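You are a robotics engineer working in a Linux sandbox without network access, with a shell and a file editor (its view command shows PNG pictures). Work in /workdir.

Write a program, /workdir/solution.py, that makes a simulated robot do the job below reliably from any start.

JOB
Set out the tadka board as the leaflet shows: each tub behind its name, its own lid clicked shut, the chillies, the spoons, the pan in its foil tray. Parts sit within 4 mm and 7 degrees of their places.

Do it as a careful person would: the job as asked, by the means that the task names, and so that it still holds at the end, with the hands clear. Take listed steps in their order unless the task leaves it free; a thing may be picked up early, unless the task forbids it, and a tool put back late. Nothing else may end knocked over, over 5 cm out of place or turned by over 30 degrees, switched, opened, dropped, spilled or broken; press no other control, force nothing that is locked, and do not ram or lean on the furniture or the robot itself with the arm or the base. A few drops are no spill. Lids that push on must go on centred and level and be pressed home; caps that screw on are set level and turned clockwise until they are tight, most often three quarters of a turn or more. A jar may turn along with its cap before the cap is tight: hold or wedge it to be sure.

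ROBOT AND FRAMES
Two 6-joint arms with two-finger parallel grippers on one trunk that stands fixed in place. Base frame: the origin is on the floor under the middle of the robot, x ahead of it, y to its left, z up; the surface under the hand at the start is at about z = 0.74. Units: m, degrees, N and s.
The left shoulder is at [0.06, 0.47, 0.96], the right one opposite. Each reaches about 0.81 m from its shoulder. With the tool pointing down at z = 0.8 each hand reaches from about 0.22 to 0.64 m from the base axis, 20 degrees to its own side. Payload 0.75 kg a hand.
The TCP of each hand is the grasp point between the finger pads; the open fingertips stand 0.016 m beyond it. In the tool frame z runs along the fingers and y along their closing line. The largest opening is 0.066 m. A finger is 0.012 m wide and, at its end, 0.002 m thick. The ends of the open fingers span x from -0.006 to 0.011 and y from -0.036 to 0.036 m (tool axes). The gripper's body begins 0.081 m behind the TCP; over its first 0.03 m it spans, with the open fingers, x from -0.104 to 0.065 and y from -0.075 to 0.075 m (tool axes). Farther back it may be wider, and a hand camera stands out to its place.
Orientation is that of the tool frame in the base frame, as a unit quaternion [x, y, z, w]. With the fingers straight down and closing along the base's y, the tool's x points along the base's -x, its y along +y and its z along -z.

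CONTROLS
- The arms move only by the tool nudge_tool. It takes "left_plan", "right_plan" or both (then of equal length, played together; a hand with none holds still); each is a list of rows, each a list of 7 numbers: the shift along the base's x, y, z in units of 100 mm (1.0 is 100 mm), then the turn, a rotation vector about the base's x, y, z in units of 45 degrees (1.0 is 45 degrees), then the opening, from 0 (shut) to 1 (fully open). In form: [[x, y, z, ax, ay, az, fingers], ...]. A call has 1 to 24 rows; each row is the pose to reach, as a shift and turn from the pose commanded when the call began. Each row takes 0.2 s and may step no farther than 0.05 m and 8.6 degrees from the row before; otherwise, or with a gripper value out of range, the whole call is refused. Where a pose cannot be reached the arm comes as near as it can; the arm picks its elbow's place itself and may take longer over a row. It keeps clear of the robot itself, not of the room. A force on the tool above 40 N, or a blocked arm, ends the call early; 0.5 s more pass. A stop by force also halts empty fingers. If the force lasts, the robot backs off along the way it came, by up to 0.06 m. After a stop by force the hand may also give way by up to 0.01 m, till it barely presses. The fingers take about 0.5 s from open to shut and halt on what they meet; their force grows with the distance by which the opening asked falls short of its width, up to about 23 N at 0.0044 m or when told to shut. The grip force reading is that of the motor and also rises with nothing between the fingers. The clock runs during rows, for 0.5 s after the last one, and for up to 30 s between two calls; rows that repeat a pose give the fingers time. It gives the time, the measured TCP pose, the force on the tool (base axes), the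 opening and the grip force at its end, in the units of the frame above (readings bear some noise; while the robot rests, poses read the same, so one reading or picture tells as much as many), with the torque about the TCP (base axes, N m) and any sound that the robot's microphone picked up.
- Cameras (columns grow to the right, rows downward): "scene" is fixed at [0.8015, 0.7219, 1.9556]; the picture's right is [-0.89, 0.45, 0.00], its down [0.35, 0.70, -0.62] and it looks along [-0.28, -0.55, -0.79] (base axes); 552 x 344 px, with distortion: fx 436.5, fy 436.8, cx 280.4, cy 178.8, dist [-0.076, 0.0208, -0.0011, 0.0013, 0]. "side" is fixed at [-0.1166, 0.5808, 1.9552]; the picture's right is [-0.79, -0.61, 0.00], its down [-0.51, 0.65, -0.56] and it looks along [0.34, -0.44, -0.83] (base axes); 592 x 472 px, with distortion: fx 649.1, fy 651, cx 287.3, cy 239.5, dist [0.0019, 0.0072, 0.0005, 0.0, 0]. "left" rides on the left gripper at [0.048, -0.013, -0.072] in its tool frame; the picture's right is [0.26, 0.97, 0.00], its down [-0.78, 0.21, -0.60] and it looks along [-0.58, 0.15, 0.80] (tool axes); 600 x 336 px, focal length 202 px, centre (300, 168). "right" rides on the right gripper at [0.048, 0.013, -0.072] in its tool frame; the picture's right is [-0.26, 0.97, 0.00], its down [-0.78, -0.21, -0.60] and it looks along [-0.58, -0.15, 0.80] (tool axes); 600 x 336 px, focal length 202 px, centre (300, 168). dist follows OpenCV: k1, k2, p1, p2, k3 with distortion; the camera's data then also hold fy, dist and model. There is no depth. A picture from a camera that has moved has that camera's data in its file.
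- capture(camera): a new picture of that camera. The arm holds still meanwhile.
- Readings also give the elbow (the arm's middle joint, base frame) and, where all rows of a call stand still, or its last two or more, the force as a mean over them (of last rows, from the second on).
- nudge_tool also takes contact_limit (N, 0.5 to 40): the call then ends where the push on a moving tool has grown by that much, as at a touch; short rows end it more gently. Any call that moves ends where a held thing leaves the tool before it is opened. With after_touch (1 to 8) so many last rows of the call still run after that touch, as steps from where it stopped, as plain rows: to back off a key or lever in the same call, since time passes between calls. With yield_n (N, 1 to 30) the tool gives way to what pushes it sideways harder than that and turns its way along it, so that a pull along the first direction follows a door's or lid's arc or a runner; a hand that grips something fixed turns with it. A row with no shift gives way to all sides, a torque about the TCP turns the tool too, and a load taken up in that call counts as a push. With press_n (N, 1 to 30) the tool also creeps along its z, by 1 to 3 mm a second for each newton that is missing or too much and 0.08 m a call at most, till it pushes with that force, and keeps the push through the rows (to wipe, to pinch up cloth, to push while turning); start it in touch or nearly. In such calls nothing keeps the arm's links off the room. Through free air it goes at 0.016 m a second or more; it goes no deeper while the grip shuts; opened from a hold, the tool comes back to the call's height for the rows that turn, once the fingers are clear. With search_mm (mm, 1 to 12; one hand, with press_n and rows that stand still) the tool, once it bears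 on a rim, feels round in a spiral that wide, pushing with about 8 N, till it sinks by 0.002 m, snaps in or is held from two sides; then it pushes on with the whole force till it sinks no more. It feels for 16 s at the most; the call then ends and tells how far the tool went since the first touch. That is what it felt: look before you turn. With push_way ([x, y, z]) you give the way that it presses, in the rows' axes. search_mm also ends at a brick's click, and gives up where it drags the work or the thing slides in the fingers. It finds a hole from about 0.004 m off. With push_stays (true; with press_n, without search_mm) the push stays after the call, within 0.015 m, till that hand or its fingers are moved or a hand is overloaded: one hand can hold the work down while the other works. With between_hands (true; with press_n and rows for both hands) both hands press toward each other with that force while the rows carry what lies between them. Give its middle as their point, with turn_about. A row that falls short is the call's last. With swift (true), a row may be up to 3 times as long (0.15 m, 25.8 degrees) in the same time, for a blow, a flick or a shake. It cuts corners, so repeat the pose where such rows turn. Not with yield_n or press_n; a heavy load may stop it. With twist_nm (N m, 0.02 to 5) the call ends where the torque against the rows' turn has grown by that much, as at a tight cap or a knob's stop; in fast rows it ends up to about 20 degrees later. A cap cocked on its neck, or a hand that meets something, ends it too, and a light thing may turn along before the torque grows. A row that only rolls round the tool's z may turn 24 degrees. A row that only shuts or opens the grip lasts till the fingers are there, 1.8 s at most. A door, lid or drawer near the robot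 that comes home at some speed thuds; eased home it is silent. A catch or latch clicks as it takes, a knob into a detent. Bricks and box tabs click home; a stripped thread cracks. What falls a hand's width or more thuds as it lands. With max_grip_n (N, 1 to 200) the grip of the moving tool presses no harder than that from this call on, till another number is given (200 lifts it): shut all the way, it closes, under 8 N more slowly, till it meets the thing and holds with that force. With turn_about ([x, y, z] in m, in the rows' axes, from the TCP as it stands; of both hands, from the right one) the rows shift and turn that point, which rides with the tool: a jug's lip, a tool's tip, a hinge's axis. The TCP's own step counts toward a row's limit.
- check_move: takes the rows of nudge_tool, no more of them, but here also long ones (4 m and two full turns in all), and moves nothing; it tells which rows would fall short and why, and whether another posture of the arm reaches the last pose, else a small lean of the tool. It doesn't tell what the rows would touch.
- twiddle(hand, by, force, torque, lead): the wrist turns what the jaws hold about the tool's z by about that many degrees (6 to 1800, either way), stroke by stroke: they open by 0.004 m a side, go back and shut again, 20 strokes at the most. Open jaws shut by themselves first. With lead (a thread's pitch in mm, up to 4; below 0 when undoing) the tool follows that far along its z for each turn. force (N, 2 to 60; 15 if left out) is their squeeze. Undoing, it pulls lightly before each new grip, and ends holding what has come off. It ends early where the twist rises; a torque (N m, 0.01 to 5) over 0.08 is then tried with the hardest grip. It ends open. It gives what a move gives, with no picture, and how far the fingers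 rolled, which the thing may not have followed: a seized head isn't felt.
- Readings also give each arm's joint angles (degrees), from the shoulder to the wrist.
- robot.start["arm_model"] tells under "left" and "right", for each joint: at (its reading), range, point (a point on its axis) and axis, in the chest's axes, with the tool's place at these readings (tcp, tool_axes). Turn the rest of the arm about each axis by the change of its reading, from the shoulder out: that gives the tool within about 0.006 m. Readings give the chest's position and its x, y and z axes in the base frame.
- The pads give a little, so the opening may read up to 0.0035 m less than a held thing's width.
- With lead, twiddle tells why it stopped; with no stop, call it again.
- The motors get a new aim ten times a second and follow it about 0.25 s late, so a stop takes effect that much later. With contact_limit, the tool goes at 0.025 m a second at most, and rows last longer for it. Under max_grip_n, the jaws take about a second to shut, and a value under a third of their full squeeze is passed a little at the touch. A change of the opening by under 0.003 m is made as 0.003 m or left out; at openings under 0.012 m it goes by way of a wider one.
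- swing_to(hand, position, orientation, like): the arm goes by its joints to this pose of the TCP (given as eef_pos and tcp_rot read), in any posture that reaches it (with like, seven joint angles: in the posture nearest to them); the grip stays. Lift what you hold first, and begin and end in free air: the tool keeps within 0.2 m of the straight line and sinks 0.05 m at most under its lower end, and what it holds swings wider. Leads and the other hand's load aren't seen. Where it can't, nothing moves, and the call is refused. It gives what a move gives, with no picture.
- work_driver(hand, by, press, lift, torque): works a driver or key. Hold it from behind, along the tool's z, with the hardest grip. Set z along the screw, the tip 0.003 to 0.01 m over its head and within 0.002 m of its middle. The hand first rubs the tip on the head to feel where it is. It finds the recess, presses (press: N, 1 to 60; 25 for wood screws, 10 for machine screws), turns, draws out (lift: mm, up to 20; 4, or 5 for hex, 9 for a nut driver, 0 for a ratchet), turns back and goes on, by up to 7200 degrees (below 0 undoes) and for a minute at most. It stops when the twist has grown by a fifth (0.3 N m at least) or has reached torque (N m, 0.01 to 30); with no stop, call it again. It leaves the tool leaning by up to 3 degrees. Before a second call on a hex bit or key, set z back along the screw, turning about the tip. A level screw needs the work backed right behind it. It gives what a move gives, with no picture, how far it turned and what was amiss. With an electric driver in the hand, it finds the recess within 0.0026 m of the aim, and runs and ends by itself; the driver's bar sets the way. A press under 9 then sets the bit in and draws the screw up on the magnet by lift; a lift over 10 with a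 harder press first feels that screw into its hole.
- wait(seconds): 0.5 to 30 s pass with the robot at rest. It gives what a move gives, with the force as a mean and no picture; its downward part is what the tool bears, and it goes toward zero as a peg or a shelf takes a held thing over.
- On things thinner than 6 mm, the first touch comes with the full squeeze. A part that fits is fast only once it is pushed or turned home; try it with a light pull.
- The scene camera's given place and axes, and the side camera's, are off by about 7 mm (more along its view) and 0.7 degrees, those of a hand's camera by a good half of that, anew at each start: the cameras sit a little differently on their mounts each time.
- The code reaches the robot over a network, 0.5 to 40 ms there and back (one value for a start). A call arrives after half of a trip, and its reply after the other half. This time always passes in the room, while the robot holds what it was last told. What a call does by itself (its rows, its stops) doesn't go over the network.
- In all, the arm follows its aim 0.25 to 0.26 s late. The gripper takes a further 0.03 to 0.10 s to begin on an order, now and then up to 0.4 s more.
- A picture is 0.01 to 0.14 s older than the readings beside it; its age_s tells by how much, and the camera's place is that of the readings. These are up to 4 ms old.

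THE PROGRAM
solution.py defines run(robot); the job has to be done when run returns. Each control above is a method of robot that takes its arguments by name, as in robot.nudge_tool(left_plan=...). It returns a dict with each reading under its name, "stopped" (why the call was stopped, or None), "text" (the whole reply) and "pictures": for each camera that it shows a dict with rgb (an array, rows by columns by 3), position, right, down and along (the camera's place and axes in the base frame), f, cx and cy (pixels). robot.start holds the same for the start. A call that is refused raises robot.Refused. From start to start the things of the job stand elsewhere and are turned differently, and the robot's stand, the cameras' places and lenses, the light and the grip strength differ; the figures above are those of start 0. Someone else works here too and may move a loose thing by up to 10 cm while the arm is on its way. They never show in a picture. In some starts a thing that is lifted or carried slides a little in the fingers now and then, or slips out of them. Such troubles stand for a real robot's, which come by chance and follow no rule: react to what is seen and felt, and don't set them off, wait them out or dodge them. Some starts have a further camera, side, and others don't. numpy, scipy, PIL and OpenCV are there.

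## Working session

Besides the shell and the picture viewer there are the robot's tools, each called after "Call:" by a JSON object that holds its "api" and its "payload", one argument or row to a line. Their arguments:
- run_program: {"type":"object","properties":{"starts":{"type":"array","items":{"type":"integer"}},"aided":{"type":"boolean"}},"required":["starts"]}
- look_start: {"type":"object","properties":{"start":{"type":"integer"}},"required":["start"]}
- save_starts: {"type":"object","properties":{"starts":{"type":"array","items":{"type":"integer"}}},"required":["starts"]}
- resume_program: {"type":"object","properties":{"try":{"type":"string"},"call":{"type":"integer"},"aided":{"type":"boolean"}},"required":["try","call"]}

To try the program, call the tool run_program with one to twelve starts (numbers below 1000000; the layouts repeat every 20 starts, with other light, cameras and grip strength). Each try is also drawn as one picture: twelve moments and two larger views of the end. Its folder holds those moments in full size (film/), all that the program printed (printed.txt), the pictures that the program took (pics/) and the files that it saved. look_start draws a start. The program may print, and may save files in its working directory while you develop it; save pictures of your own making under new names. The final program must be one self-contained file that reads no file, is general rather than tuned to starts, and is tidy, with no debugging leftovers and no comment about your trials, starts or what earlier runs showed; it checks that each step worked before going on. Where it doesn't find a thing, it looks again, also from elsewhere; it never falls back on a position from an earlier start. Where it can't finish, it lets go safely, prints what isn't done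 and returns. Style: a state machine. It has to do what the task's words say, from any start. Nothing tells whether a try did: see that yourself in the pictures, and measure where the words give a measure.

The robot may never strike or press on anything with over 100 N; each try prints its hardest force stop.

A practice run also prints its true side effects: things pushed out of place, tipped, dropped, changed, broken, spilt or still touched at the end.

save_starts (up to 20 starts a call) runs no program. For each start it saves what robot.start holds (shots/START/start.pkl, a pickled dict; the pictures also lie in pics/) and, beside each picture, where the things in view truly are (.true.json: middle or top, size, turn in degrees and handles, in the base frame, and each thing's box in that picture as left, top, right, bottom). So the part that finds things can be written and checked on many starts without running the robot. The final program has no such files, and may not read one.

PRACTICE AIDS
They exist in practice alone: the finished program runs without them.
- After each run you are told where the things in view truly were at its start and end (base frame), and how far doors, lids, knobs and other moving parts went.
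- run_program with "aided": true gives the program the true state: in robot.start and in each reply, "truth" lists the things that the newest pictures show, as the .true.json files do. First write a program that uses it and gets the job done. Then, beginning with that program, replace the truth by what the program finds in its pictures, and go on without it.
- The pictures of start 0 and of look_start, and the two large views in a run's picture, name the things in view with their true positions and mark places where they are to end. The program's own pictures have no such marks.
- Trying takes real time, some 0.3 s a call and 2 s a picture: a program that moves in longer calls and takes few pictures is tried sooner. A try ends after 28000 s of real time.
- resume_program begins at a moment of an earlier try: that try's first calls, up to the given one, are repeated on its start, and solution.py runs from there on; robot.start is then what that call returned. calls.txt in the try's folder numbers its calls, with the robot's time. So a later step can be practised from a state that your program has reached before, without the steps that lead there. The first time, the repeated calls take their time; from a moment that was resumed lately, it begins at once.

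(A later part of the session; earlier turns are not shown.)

Call:
{"api": "run_program", "payload": {
  "starts": [274,294,261,275]
}}

```text
start 274: the program ran to its end; ended at 1274 s after 851 calls; force stops 0; side effects: none; picture: runs/086_start274/film.png
truly, at the start (base frame, m): tadka board middle [0.441, 0.026, 0.771], turned -2.0 degrees; ghee tub middle [0.588, -0.182, 0.773], turned -163.0 degrees; hing tub middle [0.492, -0.18, 0.773], turned -87.0 degrees; cumin tub middle [0.579, -0.336, 0.773], turned -87.0 degrees; mustard tub middle [0.495, -0.26, 0.773], turned -87.0 degrees; garlic tub middle [0.499, -0.339, 0.773], turned -87.0 degrees; turmeric tub middle [0.575, -0.256, 0.773], turned -87.0 degrees; large ghee spoon middle [0.569, 0.281, 0.818], turned -84.0 degrees; medium cumin spoon middle [0.556, 0.385, 0.811], turned -84.0 degrees; small hing spoon middle [0.559, 0.333, 0.806], turned -84.0 degrees; foil drip tray middle [0.451, 0.378, 0.762], turned -84.0 degrees; black tadka pan middle [0.33, 0.321, 0.77], turned -76.0 degrees; whole chilli middle [0.398, 0.237, 0.755], turned -93.0 degrees; whole chilli middle [0.45, 0.242, 0.755], turned -84.0 degrees; whole chilli middle [0.502, 0.247, 0.755], turned -75.0 degrees; yellow lid middle [0.328, -0.286, 0.755], turned 96.0 degrees
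truly, at the end (base frame, m): tadka board middle [0.358, 0.008, 0.771], turned -2.0 degrees; ghee tub middle [0.399, 0.098, 0.776], turned -2.0 degrees; hing tub middle [0.47, 0.097, 0.776], turned -1.0 degrees; cumin tub middle [0.395, 0.02, 0.776], turned -2.0 degrees; mustard tub middle [0.467, 0.016, 0.776], turned -2.0 degrees; garlic tub middle [0.396, -0.06, 0.776], turned -3.0 degrees; turmeric tub middle [0.468, -0.061, 0.776], turned -2.0 degrees; large ghee spoon middle [0.243, 0.133, 0.833], turned -2.0 degrees; medium cumin spoon middle [0.291, 0.13, 0.826], turned -2.0 degrees; small hing spoon middle [0.33, 0.126, 0.821], turned -2.0 degrees; foil drip tray middle [0.285, -0.051, 0.766], turned -170.0 degrees; black tadka pan middle [0.284, -0.099, 0.777], turned -92.0 degrees; whole chilli middle [0.327, 0.06, 0.774], turned 88.0 degrees; whole chilli middle [0.286, 0.062, 0.774], turned 89.0 degrees; whole chilli middle [0.247, 0.064, 0.774], turned 89.0 degrees; yellow lid middle [0.399, 0.098, 0.797], turned 47.0 degrees
The tadka board is set out.

start 294: the program ran to its end; ended at 1316 s after 897 calls; force stops 0; side effects: none; picture: runs/086_start294/film.png
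truly, at the start (base frame, m): tadka board middle [0.441, 0.026, 0.771], turned -2.0 degrees; ghee tub middle [0.588, -0.182, 0.773], turned -163.0 degrees; hing tub middle [0.492, -0.179, 0.773], turned -87.0 degrees; cumin tub middle [0.579, -0.336, 0.773], turned -87.0 degrees; mustard tub middle [0.495, -0.259, 0.773], turned -87.0 degrees; garlic tub middle [0.499, -0.339, 0.773], turned -87.0 degrees; turmeric tub middle [0.575, -0.256, 0.773], turned -87.0 degrees; large ghee spoon middle [0.569, 0.282, 0.818], turned -84.0 degrees; medium cumin spoon middle [0.556, 0.385, 0.811], turned -84.0 degrees; small hing spoon middle [0.559, 0.333, 0.806], turned -84.0 degrees; foil drip tray middle [0.451, 0.378, 0.762], turned -84.0 degrees; black tadka pan middle [0.33, 0.321, 0.77], turned -76.0 degrees; whole chilli middle [0.398, 0.238, 0.755], turned -93.0 degrees; whole chilli middle [0.45, 0.243, 0.755], turned -84.0 degrees; whole chilli middle [0.502, 0.248, 0.755], turned -75.0 degrees; yellow lid middle [0.328, -0.286, 0.755], turned 96.0 degrees
truly, at the end (base frame, m): tadka board middle [0.356, 0.007, 0.771], turned -1.0 degrees; ghee tub middle [0.396, 0.097, 0.776], turned -1.0 degrees; hing tub middle [0.47, 0.095, 0.776], turned -2.0 degrees; cumin tub middle [0.395, 0.019, 0.776], turned -2.0 degrees; mustard tub middle [0.468, 0.017, 0.776], turned -3.0 degrees; garlic tub middle [0.394, -0.06, 0.776], turned -3.0 degrees; turmeric tub middle [0.466, -0.062, 0.776], turned 0.0 degrees; large ghee spoon middle [0.241, 0.133, 0.833], turned -1.0 degrees; medium cumin spoon middle [0.288, 0.129, 0.826], turned -1.0 degrees; small hing spoon middle [0.329, 0.123, 0.821], turned -1.0 degrees; foil drip tray middle [0.283, -0.051, 0.766], turned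 100.0 degrees; black tadka pan middle [0.28, -0.098, 0.777], turned -92.0 degrees; whole chilli middle [0.324, 0.06, 0.774], turned 88.0 degrees; whole chilli middle [0.286, 0.06, 0.774], turned 87.0 degrees; whole chilli middle [0.245, 0.063, 0.774], turned 88.0 degrees; yellow lid middle [0.396, 0.097, 0.797], turned 52.0 degrees
The tadka board is set out.

start 261: the program ran to its end; ended at 1194 s after 893 calls; force stops 0; side effects: none; picture: runs/086_start261/film.png
truly, at the start (base frame, m): tadka board middle [0.483, 0.03, 0.771], turned -87.0 degrees; ghee tub middle [0.607, -0.195, 0.773], turned -90.0 degrees; hing tub middle [0.527, -0.195, 0.773], turned -90.0 degrees; cumin tub middle [0.607, -0.355, 0.773], turned -90.0 degrees; mustard tub middle [0.527, -0.275, 0.773], turned -90.0 degrees; garlic tub middle [0.539, -0.364, 0.773], turned 158.0 degrees; turmeric tub middle [0.596, -0.288, 0.773], turned 118.0 degrees; large ghee spoon middle [0.609, 0.313, 0.818], turned -92.0 degrees; medium cumin spoon middle [0.61, 0.417, 0.811], turned -92.0 degrees; small hing spoon middle [0.606, 0.366, 0.806], turned -92.0 degrees; foil drip tray middle [0.505, 0.426, 0.762], turned -92.0 degrees; black tadka pan middle [0.377, 0.386, 0.77], turned -84.0 degrees; whole chilli middle [0.433, 0.294, 0.755], turned -101.0 degrees; whole chilli middle [0.485, 0.291, 0.755], turned -92.0 degrees; whole chilli middle [0.538, 0.289, 0.755], turned -83.0 degrees; yellow lid middle [0.367, -0.275, 0.755], turned 90.0 degrees
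truly, at the end (base frame, m): tadka board middle [0.408, 0.005, 0.771], turned -90.0 degrees; ghee tub middle [0.501, -0.031, 0.776], turned -89.0 degrees; hing tub middle [0.501, -0.103, 0.776], turned -89.0 degrees; cumin tub middle [0.42, -0.033, 0.776], turned -88.0 degrees; mustard tub middle [0.42, -0.104, 0.776], turned -91.0 degrees; garlic tub middle [0.341, -0.034, 0.776], turned -93.0 degrees; turmeric tub middle [0.34, -0.105, 0.776], turned -87.0 degrees; large ghee spoon middle [0.529, 0.124, 0.833], turned -90.0 degrees; medium cumin spoon middle [0.527, 0.077, 0.826], turned -90.0 degrees; small hing spoon middle [0.525, 0.039, 0.821], turned -90.0 degrees; foil drip tray middle [0.347, 0.076, 0.765], turned 12.0 degrees; black tadka pan middle [0.299, 0.076, 0.777], turned -180.0 degrees; whole chilli middle [0.459, 0.037, 0.774], turned 1.0 degrees; whole chilli middle [0.459, 0.078, 0.774], turned -1.0 degrees; whole chilli middle [0.459, 0.118, 0.774], turned -1.0 degrees; yellow lid middle [0.501, -0.031, 0.797], turned -45.0 degrees
The tadka board is set out.

start 275: the program ran to its end; ended at 1500 s after 1108 calls; force stops 0; side effects: none; picture: runs/086_start275/film.png
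truly, at the start (base frame, m): tadka board middle [0.509, 0.029, 0.771], turned -86.0 degrees; ghee tub middle [0.568, -0.183, 0.773], turned 162.0 degrees; hing tub middle [0.482, -0.184, 0.773], turned 76.0 degrees; cumin tub middle [0.557, -0.355, 0.773], turned -90.0 degrees; mustard tub middle [0.483, -0.262, 0.773], turned 36.0 degrees; garlic tub middle [0.477, -0.355, 0.773], turned -90.0 degrees; turmeric tub middle [0.557, -0.275, 0.773], turned -90.0 degrees; large ghee spoon middle [0.694, 0.278, 0.743], turned -78.0 degrees; medium cumin spoon middle [0.571, 0.388, 0.811], turned -92.0 degrees; small hing spoon middle [0.567, 0.336, 0.806], turned -92.0 degrees; foil drip tray middle [0.465, 0.396, 0.762], turned -92.0 degrees; black tadka pan middle [0.338, 0.355, 0.77], turned -84.0 degrees; whole chilli middle [0.395, 0.263, 0.755], turned -101.0 degrees; whole chilli middle [0.447, 0.261, 0.755], turned -92.0 degrees; whole chilli middle [0.499, 0.259, 0.755], turned -83.0 degrees; yellow lid middle [0.317, -0.275, 0.755], turned 90.0 degrees
truly, at the end (base frame, m): tadka board middle [0.427, 0.004, 0.771], turned -90.0 degrees; ghee tub middle [0.52, -0.033, 0.776], turned -90.0 degrees; hing tub middle [0.519, -0.106, 0.776], turned -88.0 degrees; cumin tub middle [0.44, -0.034, 0.776], turned -89.0 degrees; mustard tub middle [0.438, -0.107, 0.776], turned -91.0 degrees; garlic tub middle [0.36, -0.034, 0.776], turned -91.0 degrees; turmeric tub middle [0.36, -0.106, 0.776], turned -89.0 degrees; large ghee spoon middle [0.55, 0.124, 0.833], turned -90.0 degrees; medium cumin spoon middle [0.547, 0.075, 0.827], turned -90.0 degrees; small hing spoon middle [0.544, 0.038, 0.821], turned -90.0 degrees; foil drip tray middle [0.367, 0.076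, 0.766], turned 11.0 degrees; black tadka pan middle [0.319, 0.077, 0.777], turned 180.0 degrees; whole chilli middle [0.478, 0.037, 0.774], turned 1.0 degrees; whole chilli middle [0.478, 0.076, 0.774], turned 0.0 degrees; whole chilli middle [0.479, 0.117, 0.774], turned 0.0 degrees; yellow lid middle [0.52, -0.033, 0.797], turned -45.0 degrees
bring it over its place (hing tub): stopped in row 7 (right hand): the held thing left the tool; the commanded pose is now the measured one
lower it into its place and let go (yellow lid): it does not go in
take the part (middle chilli): the fingers did not get round it
The tadka board is set out.
```

```bash
cd /workdir/dev; for s in 274 294 261 275; do echo == $s; awk '/^INSPECT/{on=1} on' ../runs/086_start$s/log.txt | grep -v "refit.*\(lid\|chilli\|pan\)\|label\|^PLAN\|head\|^APPROACH" | sed -E 's/(ok|FAIL) ([0-9.]+\/[0-9]+ )+/\1 /; s/change r\[[^]]*\] s\[[^]]*\]//; s/ +/ /g' | cut -c1-100 | head -24; done; for s in 274 294; do bash part.sh 086_start$s "green lid" | cut -c1-100 | grep "head\|lower\|held"; done
```

```text
== 274
INSPECT #780 t1153
 refit large spoon p170 ok miss r[-0.9 -4.4 -2.3] s[0.8 0.9 0.4] 
 refit medium spoon p170 ok miss r[-1.8 5. -1.2] s[-1.7 -1.3 0.1] 
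 refit small spoon p170 ok miss r[-1. -4.3 -2.4] s[ 1.1 -1.7 -0.1] 
 refit medium spoon p171 ok miss r[-2.6 5. 1.2] s[-1.5 0.5 0.2] 
CHECK medium spoon #797 t1198
 refit medium spoon p172 ok miss r[-2.7 5.1 1.2] s[-1.4 0.6 0.2] 
ALIGN medium spoon #799 t1199
CHECK medium spoon #808 t1208
 refit medium spoon p174 ok miss r[-2.6 0.1 0.8] s[ 0.7 -0.3 -0.1] 
 refit small spoon p175 ok miss r[-1.2 -4.7 -0.3] s[ 1.7 -1.3 0.4] 
CHECK small spoon #812 t1211
 refit small spoon p176 ok miss r[-1.3 -4.7 1.9] s[ 1.8 -1.5 0.5] 
ALIGN small spoon #814 t1212
CHECK small spoon #822 t1221
 refit small spoon p178 ok miss r[-1.7 -0.1 2.8] s[-0.5 1.1 0.3] 
 refit large spoon p179 ok miss r[-1. -5.3 -2.1] s[ 2.3 2.3 -0.1] 
CHECK large spoon #826 t1224
 refit large spoon p180 ok miss r[-1.5 -5.2 -2.1] s[1.9 1.4 0.1] 
ALIGN large spoon #828 t1225
CHECK large spoon #836 t1234
 refit large spoon p182 ok miss r[-0.8 -0.2 -1.7] s[ 1. 2.3 -0.4] 
INSPECT #838 t1235
 refit large spoon p186 ok miss r[-2.2 0.3 -2.4] s[-0.2 -0.3 -0. ] 
== 294
INSPECT #817 t1169
 refit large spoon p165 ok miss r[-1.3 -3.7 -1.3] s[ 0.9 -0.4 0.4] 
 refit medium spoon p165 ok miss r[-2.2 4.6 -1.5] s[-1.3 -1.8 0.1] 
 refit small spoon p165 ok miss r[ 0.4 -4.3 -2.1] s[ 1.2 -1.5 -0.1] 
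 refit medium spoon p166 ok miss r[-2.6 4.8 0.9] s[-1.6 -1.8 -0.2] 
CHECK medium spoon #833 t1214
 refit medium spoon p167 ok miss r[-3. 4.9 2.4] s[-1.8 -3.1 -0.4] 
ALIGN medium spoon #835 t1215
CHECK medium spoon #844 t1225
 refit medium spoon p169 ok miss r[-3.2 0.2 2.5] s[-0.6 -3.9 -0.6] 
 refit medium spoon p171 ok miss r[-2.1 -0.1 -0. ] s[-0.4 -0.9 -0.3] 
 refit small spoon p172 ok miss r[ 0.2 -4.6 -0.5] s[ 1.4 -3.2 -0. ] 
CHECK small spoon #853 t1242
 refit small spoon p173 ok miss r[ 0.1 -4.6 0.7] s[ 1.3 -3.5 -0.1] 
ALIGN small spoon #855 t1242
CHECK small spoon #863 t1252
 refit small spoon p175 ok miss r[-0.1 0.2 1.8] s[ 0.1 -4.7 -0. ] 
 refit small spoon p177 ok miss r[2.3 0.1 0.5] s[0.4 0.4 0.3] 
 refit large spoon p178 ok miss r[ 0.3 -5. -1.8] s[ 1.6 -2.3 -0.1] 
CHECK large spoon #872 t1266
 refit large spoon p179 ok miss r[ 0.9 -5.3 -2.4] s[ 2.1 -1.3 -0.1] 
ALIGN large spoon #874 t1268
CHECK large spoon #882 t1277
 refit large spoon p181 ok miss r[-0.3 0. -1.1] s[1.1 2.3 0.1] 
== 261
INSPECT #844 t1124
 refit large spoon p172 ok miss r[-0.1 -4.2 0.4] s[0.7 3.3 0.4] 
 refit medium spoon p172 ok miss r[-0.5 4.6 -1.4] s[-1.1 2.3 0.1] 
 refit small spoon p172 ok miss r[-1.3 -4.6 -1.3] s[1.8 1.5 0.3] 
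 refit medium spoon p173 ok miss r[-0.9 4.9 -1.8] s[-1.5 1.8 -0. ] 
CHECK medium spoon #856 t1147
 refit medium spoon p174 ok miss r[-1.3 4.9 -1.1] s[-1.6 0.6 -0.2] 
ALIGN medium spoon #858 t1148
CHECK medium spoon #866 t1157
 refit medium spoon p176 ok miss r[-1.8 0. -2.1] s[ 0.1 -0.2 -0.3] 
 refit large spoon p177 ok miss r[-0.1 -4.9 -2.8] s[1.7 1.6 0.6] 
CHECK large spoon #870 t1160
 refit large spoon p178 ok miss r[-0.4 -4.9 -1.8] s[1.6 1.1 0.6] 
ALIGN large spoon #872 t1161
CHECK large spoon #880 t1171
 refit large spoon p180 ok miss r[-0.2 0.2 0.2] s[0.5 1.9 0.3] 
INSPECT #882 t1172
 refit large spoon p184 ok miss r[-0.7 0.5 0.7] s[-0.2 3.2 0.1] 
 refit medium spoon p184 ok miss r[-1.8 0.1 -2.6] s[ 0. 0.2 -0.5] 
 refit small spoon p184 ok miss r[-1.4 -4.8 -1. ] s[ 1.9 -0.4 0.4] 
FINISH #892 t1188
real 1449s
== 275
INSPECT #1046 t1402
 refit large spoon p216 ok miss r[ 0.6 -4.4 -3. ] s[2.1 2.9 0. ] 
 refit medium spoon p216 ok miss r[0.4 4.5 2.9] s[-0.3 4.5 -0.3] 
 refit medium spoon p218 ok miss r[2.1 4.6 1.6] s[-0.5 2.1 0.5] 
 refit small spoon p218 ok miss r[-0.9 -4.5 -2.3] s[ 2.5 2. -0. ] 
 refit medium spoon p219 ok miss r[0.5 5.5 0.5] s[-2.7 5.2 0.4] 
GRASP medium spoon #1062 t1440
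 w 10.1 g 32.4
CARRY medium spoon #1066 t1445
SET_DOWN medium spoon #1067 t1447
 held p220 0.95/63 r[ 1.1 -0.7 -1.5] s[ 1. 0.3 -2.4] w 10.1 board 0.00/0 
 held p221 0.95/62 r[ 1.1 -0.8 -1.4] s[ 0.4 0.5 -2.1] w 10.1 board 1.00/19 
 lower [0. 0.] -> 0.7 r[-0.1 -0.2 0.1] s[ 0.6 -0.2 1.7] [-1.7, 2.3, 1.8]
CHECK medium spoon #1080 t1458
 refit medium spoon p222 ok miss r[-0.4 0.2 -0.4] s[ 0.3 1.8 -0.7] 
 refit large spoon p223 ok miss r[ 0.1 -4.8 -3.3] s[ 1.5 2.8 -0.7] 
CHECK large spoon #1084 t1461
 refit large spoon p224 ok miss r[-0.6 -4.9 -4.1] s[2. 2.2 0.3] 
ALIGN large spoon #1086 t1462
CHECK large spoon #1095 t1471
 refit large spoon p226 ok miss r[-0.7 -0. -3.8] s[-0.9 2.8 -0. ] 
INSPECT #1097 t1473
 refit large spoon p230 ok miss r[-0.9 0.4 -1.2] s[-1.3 2.5 -0.1] 
 refit medium spoon p230 ok miss r[-0.4 0. -0.1] s[ 1. 3.1 -0.7] 
 right head -120->119 lean 10 off 241mm 120d cpu 10.0
 held p77 0.91/46 r[ 0.2 -3. 0. ] s[ 0.2 0.2 -1.7] w 46.6 
 held p78 0.93/46 r[ 0.1 -1.3 0. ] s[ 0.4 -0. -1.1] w 46.6 
 lower [0. 0.] -> 0.4 r[ 0. -0.1 -0.1] s[ 0.6 -0.2 1.4] [-1.3, -4.0, 4.7]
 left head -76->44 lean 20 off 0mm 0d cpu 1.5
 held p81 0.81/32 r[-0.3 -0.4 0.1] s[-0.7 -0. 0.4] w 46.2 
 held p82 0.91/32 r[-0.3 -0.2 0.1] s[-0.7 -0.1 0.4] w 46.2 
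 lower [0. 0.] -> 0.8 r[ 0.1 -0.2 0. ] s[ 0.1 -0.2 1.8] [-4.4, 4.9, 1.3]
 right head 90->179 lean 10 off 241mm 90d cpu 9.4
 held p70 1.00/46 r[ 0.6 -1.3 -0.1] s[ 0.1 0. -0.4] w 46.1 
 held p71 0.98/46 r[ 0.5 -0.8 -0.1] s[ 0. 0.1 -0. ] w 46.1 
 lower [0. 0.] -> -0.1 r[-0.1 -0.1 0.1] s[0.3 0.1 0.9] [-2.6, -5.3, 2.1]
 left head -1->-46 lean 10 off 0mm 45d cpu 1.5
 held p74 0.97/31 r[ 0.1 -0.7 -0. ] s[0.4 0. 0.2] w 46.1 
 held p75 1.00/30 r[ 0.2 -0.6 -0. ] s[0.5 0.1 0. ] w 46.1 
 lower [0. 0.] -> 0.6 r[-0.1 -0.1 0.1] s[ 0.3 -1.1 1.6] [0.2, -0.9, 7.3]
```

```bash
cd /workdir; python3 dev/build.py final; awk 'length>120' solution.py; wc -l solution.py; head -32 solution.py; python3 - <<'EOF'
import ast,re,collections
src=open('solution.py').read(); t=ast.parse(src)
words=collections.Counter(re.findall(r'\w+',src))
names={n.name for n in ast.walk(t) if isinstance(n,(ast.FunctionDef,ast.ClassDef))}|{n.id for n in ast.walk(t) if isinstance(n,ast.Name) and isinstance(n.ctx,ast.Store)}|{n.attr for n in ast.walk(t) if isinstance(n,ast.Attribute) and isinstance(n.ctx,ast.Store)}|{(a.asname or a.name).split('.')[0] for n in ast.walk(t) if isinstance(n,(ast.Import,ast.ImportFrom)) for a in n.names}
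print('used once:',sorted(n for n in names if words[n]<2))
print([l for l in src.splitlines() if re.search(r'\btruth\b|open\(|pickle|trial|debug|TODO|earlier run',l)])
EOF
cp solution.py exp/final_C.py; rm -rf src_v5; cp -r src src_v5
```

```text
2633 solution.py
"""Sets out the tadka board: tubs, lids, chillies, spoons, then the foil tray and the pan.

Everything is found with the hand cameras, which also keep the soft arms calibrated against the
board. The state machine in Job takes one part at a time through find, plan, approach, grasp, carry,
set down, press and check, and goes back as far as needed whenever a step has not worked.
"""
import collections
import contextlib
import enum
import itertools
import math
from dataclasses import dataclass, field

import cv2
import numpy as np
from scipy.ndimage import gaussian_filter
from scipy.spatial.transform import Rotation

# ----------------------------------------------------------------------------------------------
# Poses are 4 x 4 matrices in the base frame; lengths are in metres and angles in radians.
# ----------------------------------------------------------------------------------------------
MM = 0.001
DEG = math.pi / 180
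UP = np.array([0.0, 0.0, 1.0])
NO_PUSH = np.zeros(3)


def rot_x(a):
    c, s = math.cos(a), math.sin(a)
    return np.array([[1.0, 0, 0], [0, c, -s], [0, s, c]])


used once: ['__getitem__', '__len__', 'align', 'bring_board', 'coax', 'finish', 'inspect', 'recover', 'set_down', 'survey', 'untangle']
[]
```

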